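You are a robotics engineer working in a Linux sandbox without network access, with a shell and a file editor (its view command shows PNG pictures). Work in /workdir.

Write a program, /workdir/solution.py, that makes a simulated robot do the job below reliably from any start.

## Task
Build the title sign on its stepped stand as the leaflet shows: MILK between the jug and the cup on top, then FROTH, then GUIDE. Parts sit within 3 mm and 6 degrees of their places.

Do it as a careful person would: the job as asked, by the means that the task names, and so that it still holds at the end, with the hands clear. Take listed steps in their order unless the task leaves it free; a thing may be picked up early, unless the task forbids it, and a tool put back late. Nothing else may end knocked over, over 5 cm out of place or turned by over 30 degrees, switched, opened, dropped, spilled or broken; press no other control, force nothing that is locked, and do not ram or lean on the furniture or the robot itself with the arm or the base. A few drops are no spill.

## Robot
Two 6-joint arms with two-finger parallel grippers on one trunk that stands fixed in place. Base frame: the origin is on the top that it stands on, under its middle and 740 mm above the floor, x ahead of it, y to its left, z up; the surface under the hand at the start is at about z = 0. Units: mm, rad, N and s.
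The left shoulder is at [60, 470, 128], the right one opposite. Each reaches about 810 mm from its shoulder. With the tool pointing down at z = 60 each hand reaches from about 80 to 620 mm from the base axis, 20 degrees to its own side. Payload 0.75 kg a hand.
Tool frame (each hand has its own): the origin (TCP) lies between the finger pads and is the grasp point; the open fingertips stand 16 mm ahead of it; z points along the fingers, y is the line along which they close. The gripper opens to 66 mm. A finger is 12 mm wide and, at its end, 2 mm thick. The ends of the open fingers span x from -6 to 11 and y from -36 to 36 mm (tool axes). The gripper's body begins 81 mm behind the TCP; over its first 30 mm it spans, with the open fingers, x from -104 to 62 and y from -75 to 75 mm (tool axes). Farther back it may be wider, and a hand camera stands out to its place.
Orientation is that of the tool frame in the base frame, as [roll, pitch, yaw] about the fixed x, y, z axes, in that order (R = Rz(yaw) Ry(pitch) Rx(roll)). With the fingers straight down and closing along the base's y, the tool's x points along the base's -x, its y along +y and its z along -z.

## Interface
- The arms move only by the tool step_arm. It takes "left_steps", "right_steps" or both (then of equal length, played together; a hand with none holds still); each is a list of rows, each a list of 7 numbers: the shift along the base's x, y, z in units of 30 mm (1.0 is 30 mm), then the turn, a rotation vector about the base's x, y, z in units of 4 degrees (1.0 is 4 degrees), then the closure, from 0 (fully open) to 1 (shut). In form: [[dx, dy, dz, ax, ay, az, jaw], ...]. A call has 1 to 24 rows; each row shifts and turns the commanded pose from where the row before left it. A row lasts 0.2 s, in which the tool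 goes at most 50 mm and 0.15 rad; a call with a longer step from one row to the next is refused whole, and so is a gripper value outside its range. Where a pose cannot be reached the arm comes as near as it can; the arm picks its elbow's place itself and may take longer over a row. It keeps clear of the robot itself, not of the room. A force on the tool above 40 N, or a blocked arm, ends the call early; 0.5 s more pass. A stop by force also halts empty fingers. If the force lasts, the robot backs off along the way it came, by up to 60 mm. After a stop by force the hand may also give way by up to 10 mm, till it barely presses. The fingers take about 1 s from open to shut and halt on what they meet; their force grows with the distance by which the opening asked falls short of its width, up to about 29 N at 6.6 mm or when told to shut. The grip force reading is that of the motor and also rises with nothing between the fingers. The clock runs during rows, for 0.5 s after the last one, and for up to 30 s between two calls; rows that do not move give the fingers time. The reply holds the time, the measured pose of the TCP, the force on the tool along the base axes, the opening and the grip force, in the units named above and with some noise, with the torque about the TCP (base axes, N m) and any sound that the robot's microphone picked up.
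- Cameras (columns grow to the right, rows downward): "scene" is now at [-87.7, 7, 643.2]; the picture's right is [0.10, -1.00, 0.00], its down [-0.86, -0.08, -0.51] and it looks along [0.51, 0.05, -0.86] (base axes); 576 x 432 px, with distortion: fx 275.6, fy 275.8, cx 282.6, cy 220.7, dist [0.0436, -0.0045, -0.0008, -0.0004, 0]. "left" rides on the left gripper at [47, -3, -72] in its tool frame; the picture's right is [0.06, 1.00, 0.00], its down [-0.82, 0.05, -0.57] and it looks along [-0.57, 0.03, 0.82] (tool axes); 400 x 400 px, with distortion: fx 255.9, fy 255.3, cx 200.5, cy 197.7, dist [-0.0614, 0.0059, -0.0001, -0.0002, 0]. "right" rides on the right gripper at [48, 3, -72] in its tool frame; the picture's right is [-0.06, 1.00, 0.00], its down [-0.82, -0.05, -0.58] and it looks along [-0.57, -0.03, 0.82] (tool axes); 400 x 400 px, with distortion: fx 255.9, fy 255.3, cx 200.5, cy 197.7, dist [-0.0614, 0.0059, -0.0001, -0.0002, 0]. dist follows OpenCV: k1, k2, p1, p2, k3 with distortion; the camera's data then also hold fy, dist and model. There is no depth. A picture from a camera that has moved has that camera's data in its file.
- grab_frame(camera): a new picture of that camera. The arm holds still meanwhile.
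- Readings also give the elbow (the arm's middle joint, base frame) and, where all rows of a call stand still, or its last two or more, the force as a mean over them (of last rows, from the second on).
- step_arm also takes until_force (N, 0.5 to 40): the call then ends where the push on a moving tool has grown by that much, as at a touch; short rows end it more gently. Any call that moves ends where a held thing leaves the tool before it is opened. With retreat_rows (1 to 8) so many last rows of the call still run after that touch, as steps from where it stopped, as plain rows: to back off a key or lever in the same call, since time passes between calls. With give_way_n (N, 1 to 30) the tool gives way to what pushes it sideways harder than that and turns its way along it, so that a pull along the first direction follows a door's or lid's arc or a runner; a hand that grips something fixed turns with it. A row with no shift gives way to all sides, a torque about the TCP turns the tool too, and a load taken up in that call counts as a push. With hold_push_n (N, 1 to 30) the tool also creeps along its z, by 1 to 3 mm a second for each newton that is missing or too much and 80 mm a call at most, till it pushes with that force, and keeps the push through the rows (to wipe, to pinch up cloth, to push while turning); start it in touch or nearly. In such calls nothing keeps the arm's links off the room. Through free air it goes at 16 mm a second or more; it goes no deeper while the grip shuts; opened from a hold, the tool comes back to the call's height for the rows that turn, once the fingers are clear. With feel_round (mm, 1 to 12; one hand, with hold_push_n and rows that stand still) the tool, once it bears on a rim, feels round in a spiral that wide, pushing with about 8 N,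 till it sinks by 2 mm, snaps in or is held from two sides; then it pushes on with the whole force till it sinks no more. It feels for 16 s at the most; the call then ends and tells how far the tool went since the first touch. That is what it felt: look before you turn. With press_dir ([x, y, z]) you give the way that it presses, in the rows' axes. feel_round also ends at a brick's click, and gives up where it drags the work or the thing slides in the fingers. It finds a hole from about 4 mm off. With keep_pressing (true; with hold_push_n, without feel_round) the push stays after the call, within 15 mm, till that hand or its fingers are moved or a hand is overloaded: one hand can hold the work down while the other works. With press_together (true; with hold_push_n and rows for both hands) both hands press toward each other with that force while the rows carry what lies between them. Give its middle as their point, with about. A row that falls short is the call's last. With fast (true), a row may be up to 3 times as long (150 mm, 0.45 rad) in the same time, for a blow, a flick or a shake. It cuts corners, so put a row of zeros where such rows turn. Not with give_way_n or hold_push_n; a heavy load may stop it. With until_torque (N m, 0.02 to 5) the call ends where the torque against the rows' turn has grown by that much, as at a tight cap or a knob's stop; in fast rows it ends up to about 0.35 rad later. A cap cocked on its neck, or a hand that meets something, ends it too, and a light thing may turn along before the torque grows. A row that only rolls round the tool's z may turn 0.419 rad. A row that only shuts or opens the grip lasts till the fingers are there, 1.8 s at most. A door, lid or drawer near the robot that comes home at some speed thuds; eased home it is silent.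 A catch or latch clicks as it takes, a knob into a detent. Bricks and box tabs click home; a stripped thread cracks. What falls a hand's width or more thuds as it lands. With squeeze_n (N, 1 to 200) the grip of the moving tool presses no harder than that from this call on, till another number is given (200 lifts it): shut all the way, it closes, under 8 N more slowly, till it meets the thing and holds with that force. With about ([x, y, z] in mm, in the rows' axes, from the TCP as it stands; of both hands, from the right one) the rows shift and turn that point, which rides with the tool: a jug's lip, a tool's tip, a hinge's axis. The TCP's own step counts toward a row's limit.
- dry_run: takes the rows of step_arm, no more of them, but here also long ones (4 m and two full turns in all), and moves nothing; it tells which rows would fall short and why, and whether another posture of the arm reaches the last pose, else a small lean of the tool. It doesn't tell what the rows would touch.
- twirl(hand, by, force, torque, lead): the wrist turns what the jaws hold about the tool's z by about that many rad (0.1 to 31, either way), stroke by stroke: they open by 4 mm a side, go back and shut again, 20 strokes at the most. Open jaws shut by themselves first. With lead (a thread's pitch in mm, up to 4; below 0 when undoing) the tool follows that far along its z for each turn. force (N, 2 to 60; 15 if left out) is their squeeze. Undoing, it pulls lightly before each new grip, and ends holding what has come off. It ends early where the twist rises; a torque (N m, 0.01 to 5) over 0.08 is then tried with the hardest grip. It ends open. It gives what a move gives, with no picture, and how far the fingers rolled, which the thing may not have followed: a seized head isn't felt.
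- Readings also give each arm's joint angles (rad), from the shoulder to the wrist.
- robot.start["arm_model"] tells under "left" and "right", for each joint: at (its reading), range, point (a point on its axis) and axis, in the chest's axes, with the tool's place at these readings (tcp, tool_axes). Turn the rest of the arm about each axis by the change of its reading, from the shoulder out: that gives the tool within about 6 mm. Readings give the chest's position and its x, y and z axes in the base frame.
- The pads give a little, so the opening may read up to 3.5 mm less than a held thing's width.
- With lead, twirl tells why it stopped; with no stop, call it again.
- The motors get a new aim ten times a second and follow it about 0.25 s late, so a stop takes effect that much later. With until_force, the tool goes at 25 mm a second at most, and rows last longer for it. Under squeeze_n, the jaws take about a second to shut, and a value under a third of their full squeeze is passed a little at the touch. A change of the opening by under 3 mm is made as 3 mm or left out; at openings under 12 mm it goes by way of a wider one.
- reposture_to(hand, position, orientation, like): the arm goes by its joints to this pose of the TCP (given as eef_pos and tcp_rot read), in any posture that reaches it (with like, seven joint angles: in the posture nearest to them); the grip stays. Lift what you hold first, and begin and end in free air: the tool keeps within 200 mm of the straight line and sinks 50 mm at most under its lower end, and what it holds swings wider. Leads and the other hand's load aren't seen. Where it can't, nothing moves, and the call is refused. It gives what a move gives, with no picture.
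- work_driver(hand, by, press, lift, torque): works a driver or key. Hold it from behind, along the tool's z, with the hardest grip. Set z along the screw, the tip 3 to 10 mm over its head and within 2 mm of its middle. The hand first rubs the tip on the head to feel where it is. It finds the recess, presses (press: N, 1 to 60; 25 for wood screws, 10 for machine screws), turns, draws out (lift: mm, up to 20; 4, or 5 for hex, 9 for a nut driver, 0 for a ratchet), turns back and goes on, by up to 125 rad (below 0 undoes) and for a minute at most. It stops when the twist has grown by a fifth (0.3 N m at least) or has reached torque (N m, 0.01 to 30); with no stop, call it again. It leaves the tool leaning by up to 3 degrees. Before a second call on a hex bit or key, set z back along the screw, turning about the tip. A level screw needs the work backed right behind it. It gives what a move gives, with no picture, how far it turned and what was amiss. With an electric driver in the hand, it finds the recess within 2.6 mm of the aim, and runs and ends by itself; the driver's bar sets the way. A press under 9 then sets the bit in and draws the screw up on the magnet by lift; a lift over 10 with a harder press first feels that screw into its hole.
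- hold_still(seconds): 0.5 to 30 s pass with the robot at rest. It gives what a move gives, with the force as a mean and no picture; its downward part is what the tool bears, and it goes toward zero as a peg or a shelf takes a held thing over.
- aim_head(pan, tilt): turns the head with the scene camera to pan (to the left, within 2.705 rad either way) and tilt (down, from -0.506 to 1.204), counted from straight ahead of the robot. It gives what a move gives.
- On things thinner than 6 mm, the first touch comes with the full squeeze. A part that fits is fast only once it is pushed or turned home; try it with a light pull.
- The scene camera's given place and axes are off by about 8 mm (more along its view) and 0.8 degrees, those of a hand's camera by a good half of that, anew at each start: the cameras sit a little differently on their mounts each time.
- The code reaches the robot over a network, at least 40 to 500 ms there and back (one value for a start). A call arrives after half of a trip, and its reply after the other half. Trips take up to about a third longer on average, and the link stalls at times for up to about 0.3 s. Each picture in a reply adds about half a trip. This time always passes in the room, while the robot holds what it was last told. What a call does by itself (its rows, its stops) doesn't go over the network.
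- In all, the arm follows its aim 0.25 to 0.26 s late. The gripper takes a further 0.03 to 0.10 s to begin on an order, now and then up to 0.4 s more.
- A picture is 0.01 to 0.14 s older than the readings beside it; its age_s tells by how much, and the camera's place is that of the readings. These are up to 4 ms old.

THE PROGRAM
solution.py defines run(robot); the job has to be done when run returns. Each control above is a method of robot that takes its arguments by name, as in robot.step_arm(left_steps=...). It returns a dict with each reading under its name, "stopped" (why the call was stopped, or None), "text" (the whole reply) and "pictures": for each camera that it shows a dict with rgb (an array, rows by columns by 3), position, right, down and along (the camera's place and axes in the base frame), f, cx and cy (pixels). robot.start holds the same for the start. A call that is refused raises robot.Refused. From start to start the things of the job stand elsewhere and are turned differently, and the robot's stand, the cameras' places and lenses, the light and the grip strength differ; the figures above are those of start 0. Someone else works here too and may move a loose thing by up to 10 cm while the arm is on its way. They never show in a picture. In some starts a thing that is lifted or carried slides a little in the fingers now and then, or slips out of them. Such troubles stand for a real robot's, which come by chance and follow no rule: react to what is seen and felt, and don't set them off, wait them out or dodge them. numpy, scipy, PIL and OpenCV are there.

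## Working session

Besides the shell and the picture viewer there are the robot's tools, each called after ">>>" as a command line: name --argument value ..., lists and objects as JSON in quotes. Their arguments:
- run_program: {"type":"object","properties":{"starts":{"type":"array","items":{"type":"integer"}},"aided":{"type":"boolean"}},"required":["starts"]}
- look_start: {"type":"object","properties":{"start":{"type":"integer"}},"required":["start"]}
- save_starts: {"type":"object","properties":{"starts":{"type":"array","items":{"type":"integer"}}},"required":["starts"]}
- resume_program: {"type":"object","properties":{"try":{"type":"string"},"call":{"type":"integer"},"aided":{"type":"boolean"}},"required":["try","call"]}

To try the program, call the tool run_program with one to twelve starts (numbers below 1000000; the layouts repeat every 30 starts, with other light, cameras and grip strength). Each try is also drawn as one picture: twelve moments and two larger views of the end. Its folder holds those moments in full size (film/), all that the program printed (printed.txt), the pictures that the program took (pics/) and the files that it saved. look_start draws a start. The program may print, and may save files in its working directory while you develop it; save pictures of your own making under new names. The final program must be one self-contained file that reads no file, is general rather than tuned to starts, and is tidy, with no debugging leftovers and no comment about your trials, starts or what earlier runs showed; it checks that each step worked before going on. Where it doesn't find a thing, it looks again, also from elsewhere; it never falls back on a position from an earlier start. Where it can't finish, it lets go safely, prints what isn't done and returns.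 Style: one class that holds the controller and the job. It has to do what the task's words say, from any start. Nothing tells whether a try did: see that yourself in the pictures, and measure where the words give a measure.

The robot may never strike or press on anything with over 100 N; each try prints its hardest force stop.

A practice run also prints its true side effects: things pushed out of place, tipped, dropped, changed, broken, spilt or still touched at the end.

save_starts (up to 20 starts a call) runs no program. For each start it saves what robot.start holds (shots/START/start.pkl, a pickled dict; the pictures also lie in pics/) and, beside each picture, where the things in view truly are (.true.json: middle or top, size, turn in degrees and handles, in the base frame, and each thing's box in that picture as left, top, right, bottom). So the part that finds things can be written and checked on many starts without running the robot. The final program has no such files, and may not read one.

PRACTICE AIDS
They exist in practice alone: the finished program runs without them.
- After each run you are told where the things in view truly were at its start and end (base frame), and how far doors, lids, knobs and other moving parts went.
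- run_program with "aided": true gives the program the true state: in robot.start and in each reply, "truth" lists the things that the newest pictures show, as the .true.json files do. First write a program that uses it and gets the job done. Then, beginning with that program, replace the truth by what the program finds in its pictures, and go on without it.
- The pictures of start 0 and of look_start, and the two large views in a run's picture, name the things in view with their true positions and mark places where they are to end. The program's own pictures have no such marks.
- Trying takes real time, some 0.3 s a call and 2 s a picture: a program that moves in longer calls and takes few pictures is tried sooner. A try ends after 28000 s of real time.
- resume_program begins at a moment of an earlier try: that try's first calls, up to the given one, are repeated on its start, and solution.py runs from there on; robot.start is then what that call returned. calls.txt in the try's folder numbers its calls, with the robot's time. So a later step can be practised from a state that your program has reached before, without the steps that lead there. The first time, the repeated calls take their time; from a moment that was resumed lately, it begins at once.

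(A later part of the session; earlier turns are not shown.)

```bash
cd /workdir && cat src/g_core.py
```

```text
# A step that could not be done as planned; the job looks again and goes on.
Setback = RuntimeError
SEEN = 0.5
CREEP = (0.3, 0.3, 0.12), (0.04, 0.04, 0.1)


class SignBuilder:
    """Holds the map of the table, drives both arms and does the job."""

    def __init__(self, robot):
        self.robot = robot
        self.covariance = np.zeros((0, 0))
        self.things = []
        self.obstacles = robot_parts()
        self.clutter = np.zeros((len(GRID_X), len(GRID_Y)))
        self.placed, self.hints, self.failures = {}, [], Counter()
        self.arms = [self.make_arm(name) for name in SIDES]
        self.head = Record(errors=np.zeros(6), state=self.new_state(spread(np.eye(4), (6, 6, 10), 0.7)))

    def make_arm(self, name):
        start = self.robot.start
        arm = Record(name=name, side=SIDES[name], errors=np.zeros(len(ARM_DOUBT)),
                     state=self.new_state(np.diag(ARM_DOUBT ** 2)), local=np.eye(4), sag=np.zeros(6),
                     lead=np.zeros(6), held=None, hold=None, grip=None, parked=False)
        self.read(arm, start)
        arm.command, arm.aim, arm.opening = arm.joints, arm.joints, arm.width
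        view = make_view(start['pictures'][name])
        arm.mount = camera_mount(view, inv(chain(arm.side, arm.joints)[0]) @ view.pose, arm.width)
        return arm

    # ------------------------------------------------------------ the map

    def new_state(self, covariance):
        """Adds unknowns to the joint estimate; returns their indices."""
        count = len(self.covariance)
        self.covariance = np.pad(self.covariance, (0, len(covariance)))
        self.covariance[count:, count:] = covariance
        return np.arange(count, len(self.covariance))

    def put_on_map(self, thing, pose, place, angle, parent=None):
        """Notes where a thing is, give or take `place` mm and `angle` degrees."""
        self.carry(thing, pose)
        thing.pose, thing.parent = pose, parent
        if thing.state is None:
            thing.state = self.new_state(np.eye(6))
        self.covariance[thing.state] = self.covariance[:, thing.state] = 0
        self.loosen(thing, place, angle)
        if not among(thing, self.things):
            self.things.append(thing)
        return thing

    def take_off_map(self, thing):
        gone = self.family(thing)
        self.things = [other for other in self.things if not among(other, gone)]
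        self.placed = {seat: part for seat, part in self.placed.items() if not among(part, gone)}

    def loosen(self, thing, place, angle):
        """Allows for a slide and a turn; single numbers mean on a level."""
        level_axes = np.isscalar(place)
        self.covariance[np.ix_(thing.state, thing.state)] += spread(
            np.eye(4) if level_axes else thing.pose, (place, place, 0.05) if level_axes else place,
            (0.02, 0.02, angle) if level_axes else angle)

    def family(self, thing):
        return [other for other in self.things if among(thing, ancestry(other))]

    def carry(self, thing, pose):
        """Moves a thing on the map, with all that rides on it."""
        motion = pose @ inv(thing.pose)
        for member in self.family(thing):
            member.pose = motion @ member.pose

    def all_of(self, *kinds):
        return [thing for thing in self.things if thing.kind in kinds]

    @property
    def stand(self):
        return self.all_of('stand')[0]

    def missing(self, kinds):
        """Those of the job's things of these kinds that are not on the map."""
        return [kind for kind in kinds for _ in range(INVENTORY[kind] - len(self.all_of(kind)))]

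    def refine(self, view, things, lead=None, guesses=(), needed=0.4):
        """Fits things to a picture; if they match, updates the map and the calibration.

        Guesses for the pose of `lead` (a thing or the view) are tried as well.
        """
        movers = [view]
        for thing in things:
            movers += [link for link in ancestry(thing) if not among(link, movers)]
        links = np.zeros((6 * len(movers), len(self.covariance)))
        links[:6, view.state] = view.rates
        for number, thing in enumerate(movers[1:], 1):
            links[6 * number:6 * number + 6, thing.state] = np.eye(6)
        prior = links @ self.covariance @ links.T
        prior[:6, :6] += view.jitter
        blockers = self.things + view.riders
        saved = [(item, item.pose) for item in [view] + blockers]

        def trial(subjects, reaches, start):
            nudges, posterior = fit(view, subjects, blockers, movers, prior, reaches, start)
            scores, counts = agreement(view, subjects, blockers)
            for item, pose in saved:
                item.pose = pose
            surprise = nudges @ np.linalg.solve(prior, nudges)
            return Record(nudges=nudges, posterior=posterior, scores=scores, surprise=surprise,
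                          score=scores @ counts / (counts.sum() + 5),
                          evidence=(scores - 0.3) @ counts - surprise / 4)

        trials = [trial(things, reaches, None) for reaches in ((3, 2, 2), (8, 5, 3, 2))]
        for guess in guesses:
            start = np.concatenate([gap(guess, lead.pose) * (mover is lead) for mover in movers])
            trials.append(trial(things, (6, 4, 3, 2), start))
        best = max(trials, key=lambda result: result.evidence)
        matching = [thing for thing, score in zip(things, best.scores) if score > 0.3]
        if 0 < len(matching) < len(things):
            best = trial(matching, (3, 2), best.nudges)
        if best.score < needed or best.surprise > 80 + 5 * len(movers):
            return False
        gain = self.covariance @ links.T @ inv(prior)
        self.covariance -= gain @ (prior - best.posterior) @ gain.T
        self.covariance = (self.covariance + self.covariance.T) / 2
        change = gain @ best.nudges
        for thing in sorted(self.things, key=lambda t: -len(list(ancestry(t)))):
            self.carry(thing, nudge(thing.pose, change[thing.state]))
        for body in self.arms + [self.head]:
            body.errors = body.errors + change[body.state]
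        seen_from = nudge(view.pose, best.nudges[:6])
        for rider in view.riders:
            rider.pose = seen_from @ inv(view.pose) @ rider.pose
        view.pose = seen_from
        if view.arm is not None:
            view.arm.local = np.eye(4)
            view.arm.local = view.pose @ inv(self.tool(view.arm) @ view.arm.mount)
        return True

    # ------------------------------------------------------------ looking

    def snap(self, arm):
        """A picture from a hand's camera, posed by the calibrated readings."""
        view = make_view(self.robot.grab_frame(camera=arm.name)['pictures'][arm.name])
        self.covariance[arm.state, arm.state] += (0.01 * ARM_DOUBT) ** 2
        arm.local = np.eye(4)
        view.pose = self.tool(arm) @ arm.mount
        view.arm, view.state, view.riders = arm, arm.state, []
        view.rates = error_rates(arm.side, arm.joints + arm.errors[:6], view.pose[:3, 3])
        view.jitter = spread(view.pose, 0.6, 0.2)
        mask_fingers(view, arm.mount, max(arm.width, arm.grip.width if arm.held else 0))
        if arm.held:
            arm.held.pose, arm.held.parent = self.tool(arm) @ arm.hold, view
            view.riders.append(arm.held)
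        return view

    def head_view(self, pan, tilt):
        self.robot.aim_head(pan=pan, tilt=tilt)
        view = make_view(self.robot.grab_frame(camera='scene')['pictures']['scene'])
        view.pose = view.pose @ nudge(np.eye(4), self.head.errors)
        view.arm, view.state, view.riders = None, self.head.state, []
        view.rates, view.jitter = np.kron(np.eye(2), view.pose[:3, :3]), spread(view.pose, 1.5, 0.15)
        for arm in self.arms:
            for outline in arm_outlines(arm.side, arm.joints):
                mask_hull(view, outline)
        self.absorb(view)
        return view

    def look(self, arm):
        """Takes a picture with a hand's camera and brings the map up to date."""
        view = self.snap(arm)
        self.absorb(view)
        if arm.held and self.track_held(view) < 0.35:
            raise Setback('the part in the hand cannot be made out')
        return view

    def absorb(self, view):
        things = self.showing(view)
        if things:
            for thing in things:
                self.loosen(thing, *CREEP)
            doubt = view.rates @ self.covariance[np.ix_(view.state, view.state)] @ view.rates.T
            span = 3 * view.focal[0] * np.sqrt(np.trace(doubt[3:, 3:]) + np.trace(doubt[:3, :3]) / 250 ** 2)
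            self.refine(view, things, view, camera_guesses(view, things, min(span, 40)) if span > 9 else ())

    def showing(self, view, least=12):
        """The things of which the view should show enough to judge them."""
        if not self.things:
            return []
        edges = visible_edges(view, self.things, self.things + view.riders)
        counts = np.bincount(edges.owner, minlength=len(self.things))
        return [thing for thing, count in zip(self.things, counts)
                if count >= least and (view.arm is None or thing.kind != 'leaflet')]

    def score(self, view, *things):
        scores, counts = agreement(view, things, self.things + view.riders)
        return scores @ counts / (counts.sum() + 5)

    def confirm(self, view, thing):
        """Whether the view shows the thing where the map has it, or so near that it can be put right."""
        root = list(ancestry(thing))[-1]
        family = [root] + [member for member in self.family(root) if member is not root]
        judged, needed = (family, SEEN - 0.12) if root.kind == 'stand' and thing.kind not in GLYPHS else ([thing], SEEN)
        if self.score(view, *judged) > SEEN + 0.1:
            return True
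        others = [other for other in self.things + view.riders if not among(other, family)]
        swing = min(15, 900 / root.shape.radius)
        poses = [nudge(root.pose, np.r_[0, 0, 0, UP * yaw * DEG]) for yaw in steps(swing, swing / 5)]
        self.loosen(root, 4, swing / 3)
        self.refine(view, self.showing(view) or [thing], root,
                    pose_guesses(view, family, others, poses, level_slides(12, 1)))
        return self.score(view, *judged) > needed

    def track_held(self, view):
        """Fits the held part, which may have slid or swung between the pads; returns the score."""
        arm = view.arm
        part, tool = arm.held, view.pose @ inv(arm.mount)
        expected, pivot = tool @ arm.hold, tool @ frame(FINGERTIP - (0, 0, 4))
        doubt = spread(tool, (1.5, 0.5, 1.5), (1.5, 3, 1.5))
        _, score, pose = best_fit(view, part, self.things, [expected], doubt, (5, 3, 2))
        if score < 0.65:
            swung = [pivot @ turn(y=angle) @ inv(pivot) @ expected for angle in steps(24, 2)]
            slides = lattice(steps(9, 1), [0], steps(9, 1)) @ tool[:3, :3].T
            guesses = pose_guesses(view, [part], self.things, swung, slides, 6)
            _, other_score, other = best_fit(view, part, self.things, guesses, doubt, (5, 3, 2))
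            if other_score > score + 0.05:
                score, pose = other_score, other
        part.pose, arm.hold = pose, inv(tool) @ pose
        return score

    def vantage(self, target, distance=190, azimuth=None, slope=50, arms=None, either_side=False, lowest=85):
        """An arm and a tool pose from which its camera sees the target, as nearly as asked as can be."""
        options, arms = [], arms or [arm for arm in self.arms if not arm.held]
        for arm, yaw, dip, range_ in product(arms, range(-180, 180, 15), (42, 50, 60, 70, 82),
                                             (distance, distance + 60)):
            eye = target - range_ * (turn(z=yaw) @ turn(y=dip))[:3, 0]
            pose = frame(eye) @ turn(z=yaw) @ turn(y=105 + dip) @ frame(-arm.mount[:3, 3])
            joints = self.joints(arm, pose)
            if joints is None or joints[2] < 0.6:
                continue
            period = 180 if either_side else 360
            off = 0 if azimuth is None else abs((yaw - azimuth + period / 2) % period - period / 2)
            cost = (off / 25) ** 2 + ((dip - slope) / 18) ** 2 + (range_ - distance) / 50
            options.append((cost + 0.4 * np.abs(joints - arm.joints).sum(), arm, pose, eye, joints))
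        probes = target + lattice((-8, 8), (-8, 8), (-8, 10))
        options.sort(key=lambda option: option[0])
        for most_hidden in (0, 4, 8):
            for _, arm, pose, eye, joints in options:
                covers = [t for t in self.things if clearance(target[None], [t]) > 8]
                if hidden(eye, probes, covers).sum() <= most_hidden and self.room(arm, joints).min() > 25 \
                        and self.swept(arm, joints)[:, 2].min() > lowest:
                    return arm, pose
        raise Setback('no place to look from')

    def look_at(self, target, *wishes, **more_wishes):
        arm, pose = self.vantage(target, *wishes, **more_wishes)
        arm.opening = FULL_OPENING
        self.travel(arm, pose)
        return self.look(arm)

    # ------------------------------------------------------------ moving

    def read(self, arm, reply):
        axes = Rotation.from_euler('xyz', reply[arm.name + '_tcp_rot']).as_matrix()
        joints = joints_for(arm.side, frame(reply[arm.name + '_eef_pos'], axes))
        coarse = np.delete(reply[arm.name + '_joint angles'], 2)
        arm.joints = joints if joints is not None and np.abs(joints - coarse).max() < 0.05 else coarse
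        arm.width = reply[arm.name + '_grip_width']

    def tool(self, arm, joints=None):
        """Where the tool truly is at these readings (by default the present ones)."""
        base, hand = mountings(arm.side, arm.errors)
        joints = arm.joints if joints is None else joints
        return arm.local @ base @ chain(arm.side, joints + arm.errors[:6])[0] @ hand

    def joints(self, arm, pose):
        """The readings at which the tool truly has this pose; None if out of reach."""
        base, hand = mountings(arm.side, arm.errors)
        joints = joints_for(arm.side, inv(arm.local @ base) @ pose @ inv(hand))
        if joints is None:
            return None
        joints = joints - arm.errors[:6]
        return joints if ((joints > JOINT_LOW) & (joints < JOINT_HIGH)).all() else None

    def rows(self, arm, commands):
        poses = [chain(arm.side, joints)[0] for joints in [arm.command] + commands]
        closure = float(np.clip(1 - arm.opening / FULL_OPENING, 0, 1))
        return [(gap(b, a) / np.repeat((30, 4 * DEG), 3)).tolist() + [closure]
                for a, b in zip(poses, poses[1:])]

    def send(self, arm, commands):
        """Plays joint commands, one a row, and watches for stops and for a lost part."""
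        arm.parked = False
        for first in range(0, len(commands), 24):
            batch = commands[first:first + 24]
            reply = self.robot.step_arm(**{arm.name + '_steps': self.rows(arm, batch)})
            arm.command = batch[-1]
            for each in self.arms:
                self.read(each, reply)
            if reply['stopped']:
                arm.command = arm.aim = arm.joints
            if arm.held and arm.width < arm.grip.width - 5:
                self.lose(arm.held, apply(self.tool(arm) @ arm.hold, arm.held.shape.middle))
                arm.held = None
                raise Setback('the part slipped out of the fingers')
            if reply['stopped']:
                raise Setback('the arm was stopped: ' + reply['stopped'])

    def follow(self, arm, path, pace=45.0, free=True):
        """Goes through joint waypoints at `pace` mm a row, allowing for sag and friction.

        In free air the sag is learned anew from where the arm comes to rest.
        """
        commands, before, last = [arm.command], arm.joints, arm.joints if free else arm.aim
        for joints in path:
            band, way = dead_band(arm.side, joints), joints - last
            arm.lead = np.where(np.abs(way) > 1.5e-3, np.sign(way), arm.lead)
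            start, end = commands[-1], joints + arm.sag + band * arm.lead
            samples = [chain(arm.side, q)[0]
                       for q in np.linspace(start, end, 2 + int(np.abs(end - start).sum() * 3))]
            strides = np.max([apart(a, b) for a, b in zip(samples, samples[1:])], 0) * (len(samples) - 1)
            count = int(max(strides[0] / pace, strides[1] / (pace / 6))) + 1
            commands += list(np.linspace(start, end, count + 1)[1:])
            last = joints
        arm.aim = last
        self.send(arm, commands[1:] + [commands[-1]] * (pace > 20))
        if free:
            lag = arm.command - arm.joints
            if np.abs(lag).max() > 3 * MOST_SAG:
                raise Setback('the arm fell short')
            moved = (np.abs(way) > 2e-3) & (np.abs(arm.joints - before) > 2e-3)
            sag = np.where(moved, lag - band * arm.lead, np.clip(arm.sag, lag - band, lag + band))
            arm.sag = sag.clip(-MOST_SAG, MOST_SAG)
            arm.lead = ((lag - arm.sag) / band).clip(-1, 1)

    def glide(self, arm, poses, pace=12.0, free=True):
        """Takes the tool through poses along straight lines."""
        path, last = [], self.tool(arm, None if free else arm.aim)
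        for pose in poses:
            step = gap(pose, last)
            count = int(norm(step[:3]) / 25) + 1
            path += [self.joints(arm, nudge(last, step * (k + 1) / count)) for k in range(count)]
            last = pose
        if any(joints is None for joints in path):
            raise Setback('out of reach')
        self.follow(arm, path, pace, free)

    def settle(self, arm, pose, tolerance, point=FINGERTIP, tries=4):
        """Brings a point of the tool to rest within `tolerance`, and twice that in height."""
        for attempt in range(tries + 1):
            miss = apply(self.tool(arm), point) - apply(pose, point)
            if attempt == tries or norm(miss * (1, 1, 0.5)) < tolerance and apart(self.tool(arm), pose)[1] < 1:
                return miss
            self.glide(arm, [pose])

    def set_jaws(self, arm, opening):
        arm.opening = opening
        self.send(arm, [arm.command])

    def swept(self, arm, joints):
        """Points on the hand, the forearm and what the hand holds."""
        tool, (_, _, pivots) = self.tool(arm, joints), chain(arm.side, joints)
        points = [apply(tool, hand_points(max(arm.width, arm.opening))),
                  np.linspace(pivots[2], pivots[4], 8) - (0, 0, 40)]
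        if arm.held:
            points.append(apply(tool @ arm.hold, box_points(arm.held.shape.low, arm.held.shape.high, 12)))
        return np.vstack(points)

    def space(self, points, but=()):
        """How far the points keep from the things on the map, and from the table and its clutter."""
        things = [thing for thing in self.things + self.obstacles if not among(thing, but)]
        return np.array([clearance(points, things), (points[:, 2] - 0.7 * cell_values(self.clutter, points)).min()])

    def room(self, arm, joints):
        return self.space(self.swept(arm, joints))

    def raised(self, arm, joints, height, pull=0):
        """The posture with the tool higher up and drawn in, leaning toward the shoulder if it must."""
        pose = self.tool(arm, joints)
        inward = unit((shoulder(arm.side) - pose[:3, 3]) * (1, 1, 0))
        for lean in range(0, 44, 2):
            step = np.r_[inward * (pull + 6 * max(0, lean - 24)) + (0, 0, height),
                         np.cross((0, 0, 1), inward) * lean * DEG]
            found = self.joints(arm, nudge(pose, step))
            if found is not None and found[2] > min(0.6, joints[2]):
                return found
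        return None

    def route(self, arm, goal):
        """Joint waypoints to the goal that keep clear of everything on the map."""
        start, best = arm.joints, Record(lack=np.inf, danger=np.inf)
        rooms = np.array([self.room(arm, joints) for joints in (start, goal)])
        ends = np.array([self.tool(arm, joints)[:3, 3] for joints in (start, goal)])
        hanging = ends[0, 2] - self.swept(arm, start)[:, 2].min()
        floor = 80 + hanging if norm(ends[0] - ends[1]) > 100 else 0
        for pull, rise in product((0, 80, -60, 160), (0, 25, 50, 90, 140, 200)):
            top = max(*ends[:, 2], floor) + rise
            path = [self.raised(arm, joints, top - end[2], pull) for joints, end in zip((start, goal), ends)]
            if any(joints is None for joints in path):
                continue
            path, lack, danger = [start] + path + [goal], 0.0, 0.0
            samples = [np.linspace(a, b, 2 + int(np.abs(b - a) @ (22, 20, 20, 10, 10, 6)))[1:]
                       for a, b in zip(path, path[1:])]
            for joints in np.vstack(samples):
                away, room = norm(self.tool(arm, joints)[:3, 3] - ends, axis=1), self.room(arm, joints)
                wanted = (rooms - 3 + 0.25 * away[:, None]).min(0).clip(None, 25)
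                wanted[1] = min(wanted[1], *rooms[away < 250, 1] - 3, 25)
                lack, danger = max(lack, *wanted - room), max(danger, *np.minimum(wanted - 4, 8) - room)
                if (danger, lack) > (best.danger, best.lack):
                    break
            if (danger, lack) < (best.danger, best.lack):
                best = Record(lack=lack, danger=danger, path=path[1:])
            if lack == 0:
                break
        if best.danger > 5:
            raise Setback('no clear way')
        return best.path

    def travel(self, arm, pose, make_way=True):
        """Takes the tool to a pose in free air, the other arm first making way."""
        if make_way:
            self.park(*[other for other in self.arms if other is not arm])
        arm.local = np.eye(4)
        goal = self.joints(arm, pose)
        if goal is None:
            raise Setback('out of reach')
        path = self.route(arm, goal)
        path = [b for a, b in zip([arm.joints] + path, path) if np.abs(b - a).max() > 0.01] or [goal]
        self.follow(arm, path)

    def park(self, *arms):
        for arm in arms:
            if not arm.parked:
                self.travel(arm, shift(230, 470 * arm.side, 300) @ DOWN, make_way=False)
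                arm.parked = True
```

```bash
cd /workdir && cat src/h_survey.py src/i_plan.py
```

```text
    # ------------------------------------------------------------ surveying

    def locate(self, view, kind):
        """Looks for a stand, rack or rail in a head view; returns the best match and its score."""
        paint, *size = FOOTPRINTS[kind]
        mask = paint_masks(view)[paint] & ~silhouettes(view, self.things)
        doubt, best = spread(np.eye(4), (8, 8, 0.3), (0.05, 0.05, 3)), (0.0, None)
        for pose in footprint_matches(view, mask, *size, 12):
            if not within_reach(pose[:3, 3]):
                continue
            results = []
            for rival in ('rail5', 'rail6') if paint == 'tan' else (kind,):
                thing = make_thing(rival, pose)
                guesses = pose_guesses(view, [thing], self.things, [pose @ turn(z=a) for a in steps(9, 1.5)],
                                       level_slides(40, 2.5), 3)
                results.append(best_fit(view, thing, self.things, guesses, doubt)[1:] + (rival,))
            score, pose, winner = max(results, key=lambda result: result[0])
            if winner == kind and score > best[0]:
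                best = score, pose
            if best[0] > 0.6:
                break
        return best

    def locate_leaflet(self, view):
        leaflet = make_thing('leaflet', level(*self.stand.pose[:2, 3] + (140, 0), 0, -90))
        guesses = pose_guesses(view, [leaflet], self.things, [leaflet.pose @ turn(z=a) for a in steps(16, 2)],
                               level_slides(130, 5))
        return best_fit(view, leaflet, self.things, guesses, spread(np.eye(4), (10, 10, 3), (0.05, 0.05, 3)))[1:]

    def update_fixtures(self, view):
        """Adds the large things that a head view shows, and follows those that were moved."""
        for thing in self.showing(view, 60):
            if thing.kind in FOOTPRINTS and thing.parent is None and self.score(view, thing) < 0.33:
                everything = self.things
                self.things = [t for t in everything if not among(thing, ancestry(t))]
                score, pose = self.locate(view, thing.kind)
                self.things = everything
                if score > SEEN:
                    pose = min((pose, pose @ turn(z=180)), key=lambda p: apart(p, thing.pose)[1])
                    self.put_on_map(thing, pose, 10, 3)
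                    self.absorb(view)
                elif is_rail(thing):
                    self.take_off_map(thing)
        for kind in self.missing(('stand', 'leaflet', 'rail6', 'rail5', 'rack')):
            if kind != 'stand' and self.missing(['stand']):
                break
            score, pose = self.locate_leaflet(view) if kind == 'leaflet' else self.locate(view, kind)
            if score > SEEN:
                self.put_on_map(make_thing(kind, pose), pose, (25, 25, 2 if kind == 'leaflet' else 0.1),
                                (0.03, 0.03, 3))
                self.absorb(view)

    def head_survey(self, aims=HEAD_AIMS):
        """Looks over the table with the head, the arms out of the way."""
        self.park(*self.arms)
        views = []
        for aim in aims:
            views.append(self.head_view(*aim))
            self.update_fixtures(views[-1])
        if self.missing(['stand']):
            raise Setback('the stand is not in sight')
        self.update_clutter(views)
        return views

    def update_clutter(self, views):
        heights = []
        for view in views:
            known = silhouettes(view, self.things, 5) | (view.mask > 0)
            heights.append(clutter_heights(view, known))
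        self.clutter = np.max(heights, 0)
        self.clutter[norm(lattice(GRID_X, GRID_Y), axis=1).reshape(self.clutter.shape) < 70] = 0
        # Glass and thin things don't show, so the hands stay high out beyond the shoulders.
        self.clutter[np.ix_(GRID_X > 150, np.abs(GRID_Y) > 500)] = 260

    def calibrate(self, arm):
        """Looks at the stand from two sides, which tells how the arm's readings are off."""
        for aside in (-25, -80, -55):
            view = self.look_at(apply(self.stand.pose, (-50 * arm.side, -10, 60)), 250,
                                heading(self.stand.pose) + 90 + aside * arm.side, 55, [arm])
            if aside != -25 and self.score(view, self.stand) > SEEN:
                return
        raise Setback('the %s hand cannot make out the stand' % arm.name)

    def read_rack(self, view, rack):
        """Tells which of the missing pieces stand in a rack's free places."""
        kinds = self.missing(GLYPHS)
        seats = [rack.pose @ shift(x, y, RACK_HEIGHT) for x, y in RACK_SEATS]
        seats = [seat for seat in seats if all(apart(seat, t.pose)[0] > 15 for t in self.things)]
        evidence, fits, slides, found = np.zeros((len(seats), len(kinds))), {}, [], []
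        for (i, seat), kind in product(enumerate(seats), set(kinds)):
            piece, turns = make_thing(kind, seat), (0,) if kind in SYMMETRIC else (0, 180)
            guesses = pose_guesses(view, [piece], self.things, [seat @ turn(z=yaw) for yaw in turns],
                                   level_slides(10, 1))
            fits[i, kind] = best_fit(view, piece, self.things, guesses, spread(seat, *IN_RACK))
            evidence[i, [k == kind for k in kinds]] = max(fits[i, kind][0], 0)
        for i, k in zip(*linear_sum_assignment(evidence, maximize=True)):
            _, score, pose = fits[i, kinds[k]]
            if score > SEEN and evidence[i, k] > 0.85 * evidence[i].max():
                seat = seats[i] @ turn(z=180 * (apart(pose, seats[i])[1] > 90))
                found.append(self.put_on_map(make_thing(kinds[k], seat), seat, *IN_RACK, rack))
                slides.append((pose - seat)[:3, 3])
        if found:
            self.loosen(rack, 2, 1)
            self.refine(view, self.showing(view), rack, [frame(np.median(slides, 0)) @ rack.pose])
        for piece in found:
            if self.score(view, piece) < SEEN - 0.05:
                self.take_off_map(piece)

    def identify(self, view, sighting):
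        """The missing pieces and their poses that a patch of colour could be, the likeliest first."""
        found = []
        for kind in set(self.missing(PAINTED[sighting.paint])):
            piece = make_thing(kind, np.eye(4))
            for guess in resting_guesses(view, piece, self.things, sighting.pixel, 0):
                found.append(best_fit(view, piece, self.things, [guess], LOOSE) + (kind,))
        return sorted(found, key=lambda result: -result[0])

    def inspect(self, lead):
        """Has a close look at a sighting, from two sides; maps the piece if it is one."""
        views, found, place, azimuth = [], [], lead.place, None
        for _ in range(2):
            views.append(self.look_at(place, 160, azimuth, either_side=True))
            near = [s for s in sightings(views[-1], self.things)
                    if s.paint == lead.paint and norm(s.place - place) < 90]
            if not near:
                break
            sighting = max(near, key=lambda s: s.merit - norm(s.place - place) / 60)
            found += self.identify(views[-1], sighting)[:5]
            if not found or found[0][1] < 0.35:
                break
            place, azimuth = apply(found[0][2], (0, 0, 20)), heading(found[0][2]) + 90
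            sight = unit(place - views[-1].pose[:3, 3])
            if found[0][1] > 0.72 and abs(sight @ found[0][2][:3, 1]) > 0.45:
                break
        best = Record(evidence=0)
        for _, _, pose, kind in found:
            results = [best_fit(view, make_thing(kind, pose), self.things, [pose], LOOSE) for view in views]
            evidence = sum(max(result[0], -10) for result in results)
            if evidence > best.evidence and max(result[1] for result in results) > SEEN + 0.05:
                best = Record(evidence=evidence, kind=kind, pose=max(results, key=lambda r: r[1])[2])
        if best.evidence:
            self.put_on_map(make_thing(best.kind, best.pose), best.pose, 3, 4)
            self.absorb(views[-1])
        return views

    def find_pieces(self):
        """Maps the missing pieces: in the racks, where the head sees them, or behind things."""
        for aside in (0, 20):
            for rack in self.all_of('rack'):
                if len(self.missing(PAINTED['white'])) > aside / 20:
                    self.read_rack(self.look_at(middle(rack) + (0, 0, 25), 200,
                                                heading(rack.pose) + 90 + aside), rack)
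        views, leads, tried, self.hints = self.head_survey(), self.hints, [], []
        unseen = np.array([p for p in lattice(GRID_X[::6], GRID_Y[::6], [25])
                           if within_reach(p) and abs(p[1]) < 560 and clearance(p[None], self.things) > 5])
        unseen = unseen[cell_values(self.clutter, unseen) < 60]
        for _ in range(16):
            if not self.missing(GLYPHS):
                break
            for view in views:
                leads += sightings(view, self.things)
                in_view = in_sight(view, *project(view, unseen), 15)
                unseen = unseen[~in_view | hidden(view.pose[:3, 3], unseen, self.things)]
            leads = [lead for lead in leads if self.missing(PAINTED[lead.paint])
                     and all(norm(lead.place - old.place) > 35 or lead.paint != old.paint for old in tried)
                     and all(norm((lead.place - middle(t))[:2]) > 25 for t in self.all_of(*PAINTED[lead.paint]))]
            leads.sort(key=lambda lead: norm(lead.place - middle(self.stand)) / 500 - lead.merit)
            views = []
            try:
                if leads and (leads[0].merit - norm(leads[0].place - middle(self.stand)) / 500 > 0.7
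                              or not len(unseen)):
                    tried.append(leads[0])
                    views = self.inspect(leads[0])
                elif len(unseen):
                    crowd = (norm(unseen[:, None] - unseen, axis=2) < 90).sum(1).clip(0, 12)
                    spot = unseen[(norm(unseen - middle(self.stand), axis=1) - 15 * crowd).argmin()]
                    unseen = unseen[norm(unseen - spot, axis=1) > 30]
                    views = [self.look_at(spot, 280, slope=65, lowest=180)]
                else:
                    break
            except Setback as setback:
                print('While searching:', setback)
        if tried:
            self.head_survey()

    # ------------------------------------------------------------ planning

    def seat_poses(self, seat):
        """The poses that a part may have in a seat; a rail may lie either way round."""
        row, slot = seat
        if slot is None:
            return [self.stand.pose @ shift(0, *STEP_SEATS[row]) @ turn(z=yaw) for yaw in (0, 180)]
        rail = self.placed[row, None]
        reversed_ = rail.pose[:3, 0] @ self.stand.pose[:3, 0] < 0
        return [rail.pose @ turn(z=180 * reversed_) @ shift(slot_x(slot, len(ROWS[row])), 0, RAIL_HEIGHT)]

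    def reach_cost(self, arm, *tools):
        """How awkward these tool poses are for the arm; infinite if one is out of reach."""
        cost = 0.0
        for tool in tools:
            joints = self.joints(arm, tool)
            behind_pole = tool[0, 3] < 110 and tool[1, 3] * arm.side < 0
            if joints is None or joints[2] < 0.45 or behind_pole:
                return np.inf
            cramped = 200 - norm((tool[:3, 3] - shoulder(arm.side))[:2])
            cost = max(cost, 12 * max(0, 1 - joints[2]) ** 2 + 8 * max(0, abs(joints[5]) - 2.6)
                       + max(0, cramped) / 6 + 20 * max(0, 0.45 - joints[4]))
        return cost

    def crowding_cost(self, tool, width, play, way, but):
        """How near the hand comes to other things, its fingers shut and open, and on its way in."""
        shut, wide = (apply(tool, hand_points(width + extra)) for extra in (0, play))
        if way[2] < 0.98:
            wide = np.vstack([wide, wide + 20 * way, wide + 45 * way])
        room, clutter = self.space(wide, but)
        room = min(room, wide[:, 2].min())
        if room < -1:
            return np.inf
        return max(0, 5 - room) ** 2 / 2 + max(0, 1 - self.space(shut, but)[0]) + max(0, -clutter) / 2

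    def resting_cost(self, arm, grip, part, pose):
        """The cost of a grip on a part that rests at this pose."""
        tool, way = pose @ (grip.entry if pose is part.pose else grip.pose), approach(grip, pose)
        if tool[2, 2] > -0.3 or way[2] < 0.45:
            return np.inf
        cost = self.reach_cost(arm, tool, shift(z=45) @ tool, frame(45 * way) @ tool)
        if cost < np.inf:
            cost += self.crowding_cost(tool, grip.width, grip.play, way, [part]) + 6 * (1 - way[2])
        if cost < 30 and norm((tool[:3, 3] - shoulder(arm.side))[:2]) < 200:
            rows = self.rows(arm, [self.joints(arm, tool)])
            cost += 40 * ('fall short' in self.robot.dry_run(**{arm.name + '_steps': rows})['text'])
        return cost

    def seating_cost(self, arm, grip, part, pose):
        if not grip.facing:
            return np.inf
        tool, rail = pose @ grip.pose, is_rail(part)
        hover = shift(z=40) @ pose @ tipped(grip.facing, 0 if rail else 5) @ grip.pose
        cost = self.reach_cost(arm, tool, shift(z=40) @ tool, hover)
        if cost < np.inf:
            cost += self.crowding_cost(tool, grip.width, OPEN_TO_LEAVE, UP, [part] + [self.stand] * rail)
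        return cost

    def free_spots(self, part, rests):
        """Poses in which the part could rest on bare table, with the cost of being hemmed in."""
        others = [thing for thing in self.things + self.obstacles if thing is not part]
        outline, spots = box_points(part.shape.low, part.shape.high, 14), []
        for x, y, yaw, rest in product(range(110, 420, 35), steps(315, 35), range(0, 360, 30), rests):
            pose = level(x, y, 0, yaw) @ rest
            points = apply(pose, outline)
            if not cell_values(self.clutter, points).any():
                room = clearance(points, others)
                if room > 12:
                    spots.append((max(0, 50 - room) / 10 + np.hypot(x - 220, y) / 200, pose))
        return sorted(spots, key=lambda spot: spot[0])

    def ways(self, cost_of, choices, seat):
        """The feasible ones of the (arm, grip, part, pose) choices, the cheapest first."""
        found = []
        for arm, grip, part, pose in choices:
            cost = grip.cost + cost_of(arm, grip, part, pose)
            cost += 2 * self.failures[seat, arm.name, grip.facing] + 5 * self.failures[seat, arm.name, id(grip)]
            if cost < np.inf:
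                found.append(Record(cost=cost, arm=arm, grip=grip, part=part, pose=pose))
        return sorted(found, key=lambda way: way.cost)

    def plan(self, seat):
        """The next move toward filling a seat: straight there, or to a spot for a better grip."""
        every, holder, best = grips_for(kind_for(seat)), self.holder, Record(cost=np.inf)
        parts = [holder.held] if holder else self.spare(seat)
        for grips in ([grip for grip in every if grip.cost < UNUSUAL], every):
            if best.cost < 2.5 * REGRIP_COST:
                break
            if holder:
                starts = [Record(cost=holder.grip.cost, arm=holder, grip=holder.grip, part=holder.held)]
            else:
                starts = self.ways(self.resting_cost, [(arm, grip, part, part.pose) for arm, grip, part
                                                       in product(self.arms, grips, parts)], seat)
            ends = self.ways(self.seating_cost, product(self.arms, grips, parts[:1], self.seat_poses(seat)), seat)
            for start, end in product(starts, ends):
                cost = start.cost + end.cost - end.grip.cost
                if start.arm is end.arm and start.grip is end.grip and cost < best.cost:
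                    best = Record(cost=cost, start=start, goal=end.pose, final=True)
            best = self.best_spot(starts, ends, rests_of(parts[0])[:1], best)
        if best.cost > 5 * REGRIP_COST and not is_rail(parts[0]):
            uprighting = [Record(cost=2.5 * REGRIP_COST, arm=arm, grip=grip, part=parts[0])
                          for arm, grip in product(self.arms, every) if stands_up(grip)]
            best = self.best_spot(starts, uprighting, RESTS[1:], best)
        if best.cost == np.inf:
            raise Setback('no way to bring the %s to its place' % kind_for(seat))
        return best

    def best_spot(self, starts, ends, rests, best):
        """The cheapest move to the table from which one of the ends can follow, if it beats `best`."""
        def varied(ways):
            firsts = {}
            for way in ways:
                if any((rest @ way.grip.pose)[2, 2] < -0.45 for rest in rests):
                    firsts.setdefault((way.arm.name, *way.grip.pose[:3, :3].round(1).flat), way)
            return list(firsts.values())[:8]

        def cheapest(ways, pose, limit):
            found = np.inf, None
            for way in ways:
                if way.cost < min(found[0], limit):
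                    cost = way.cost + self.resting_cost(way.arm, way.grip, way.part, pose)
                    found = min(found, (cost, way), key=lambda item: item[0])
            return found

        starts, ends = varied(starts), varied(ends)
        if not starts or not ends or best.cost < REGRIP_COST + starts[0].cost + ends[0].cost:
            return best
        for cost, pose in self.free_spots(starts[0].part, rests)[:1000]:
            allowance = best.cost - REGRIP_COST - cost - 1
            if allowance < starts[0].cost + ends[0].cost:
                break
            first, start = cheapest(starts, pose, allowance - ends[0].cost)
            second = cheapest(ends, pose, allowance - first)[0] if first < np.inf else np.inf
            if first + second < allowance:
                best = Record(cost=REGRIP_COST + cost + first + second, start=start, goal=pose, final=False)
        return best
```

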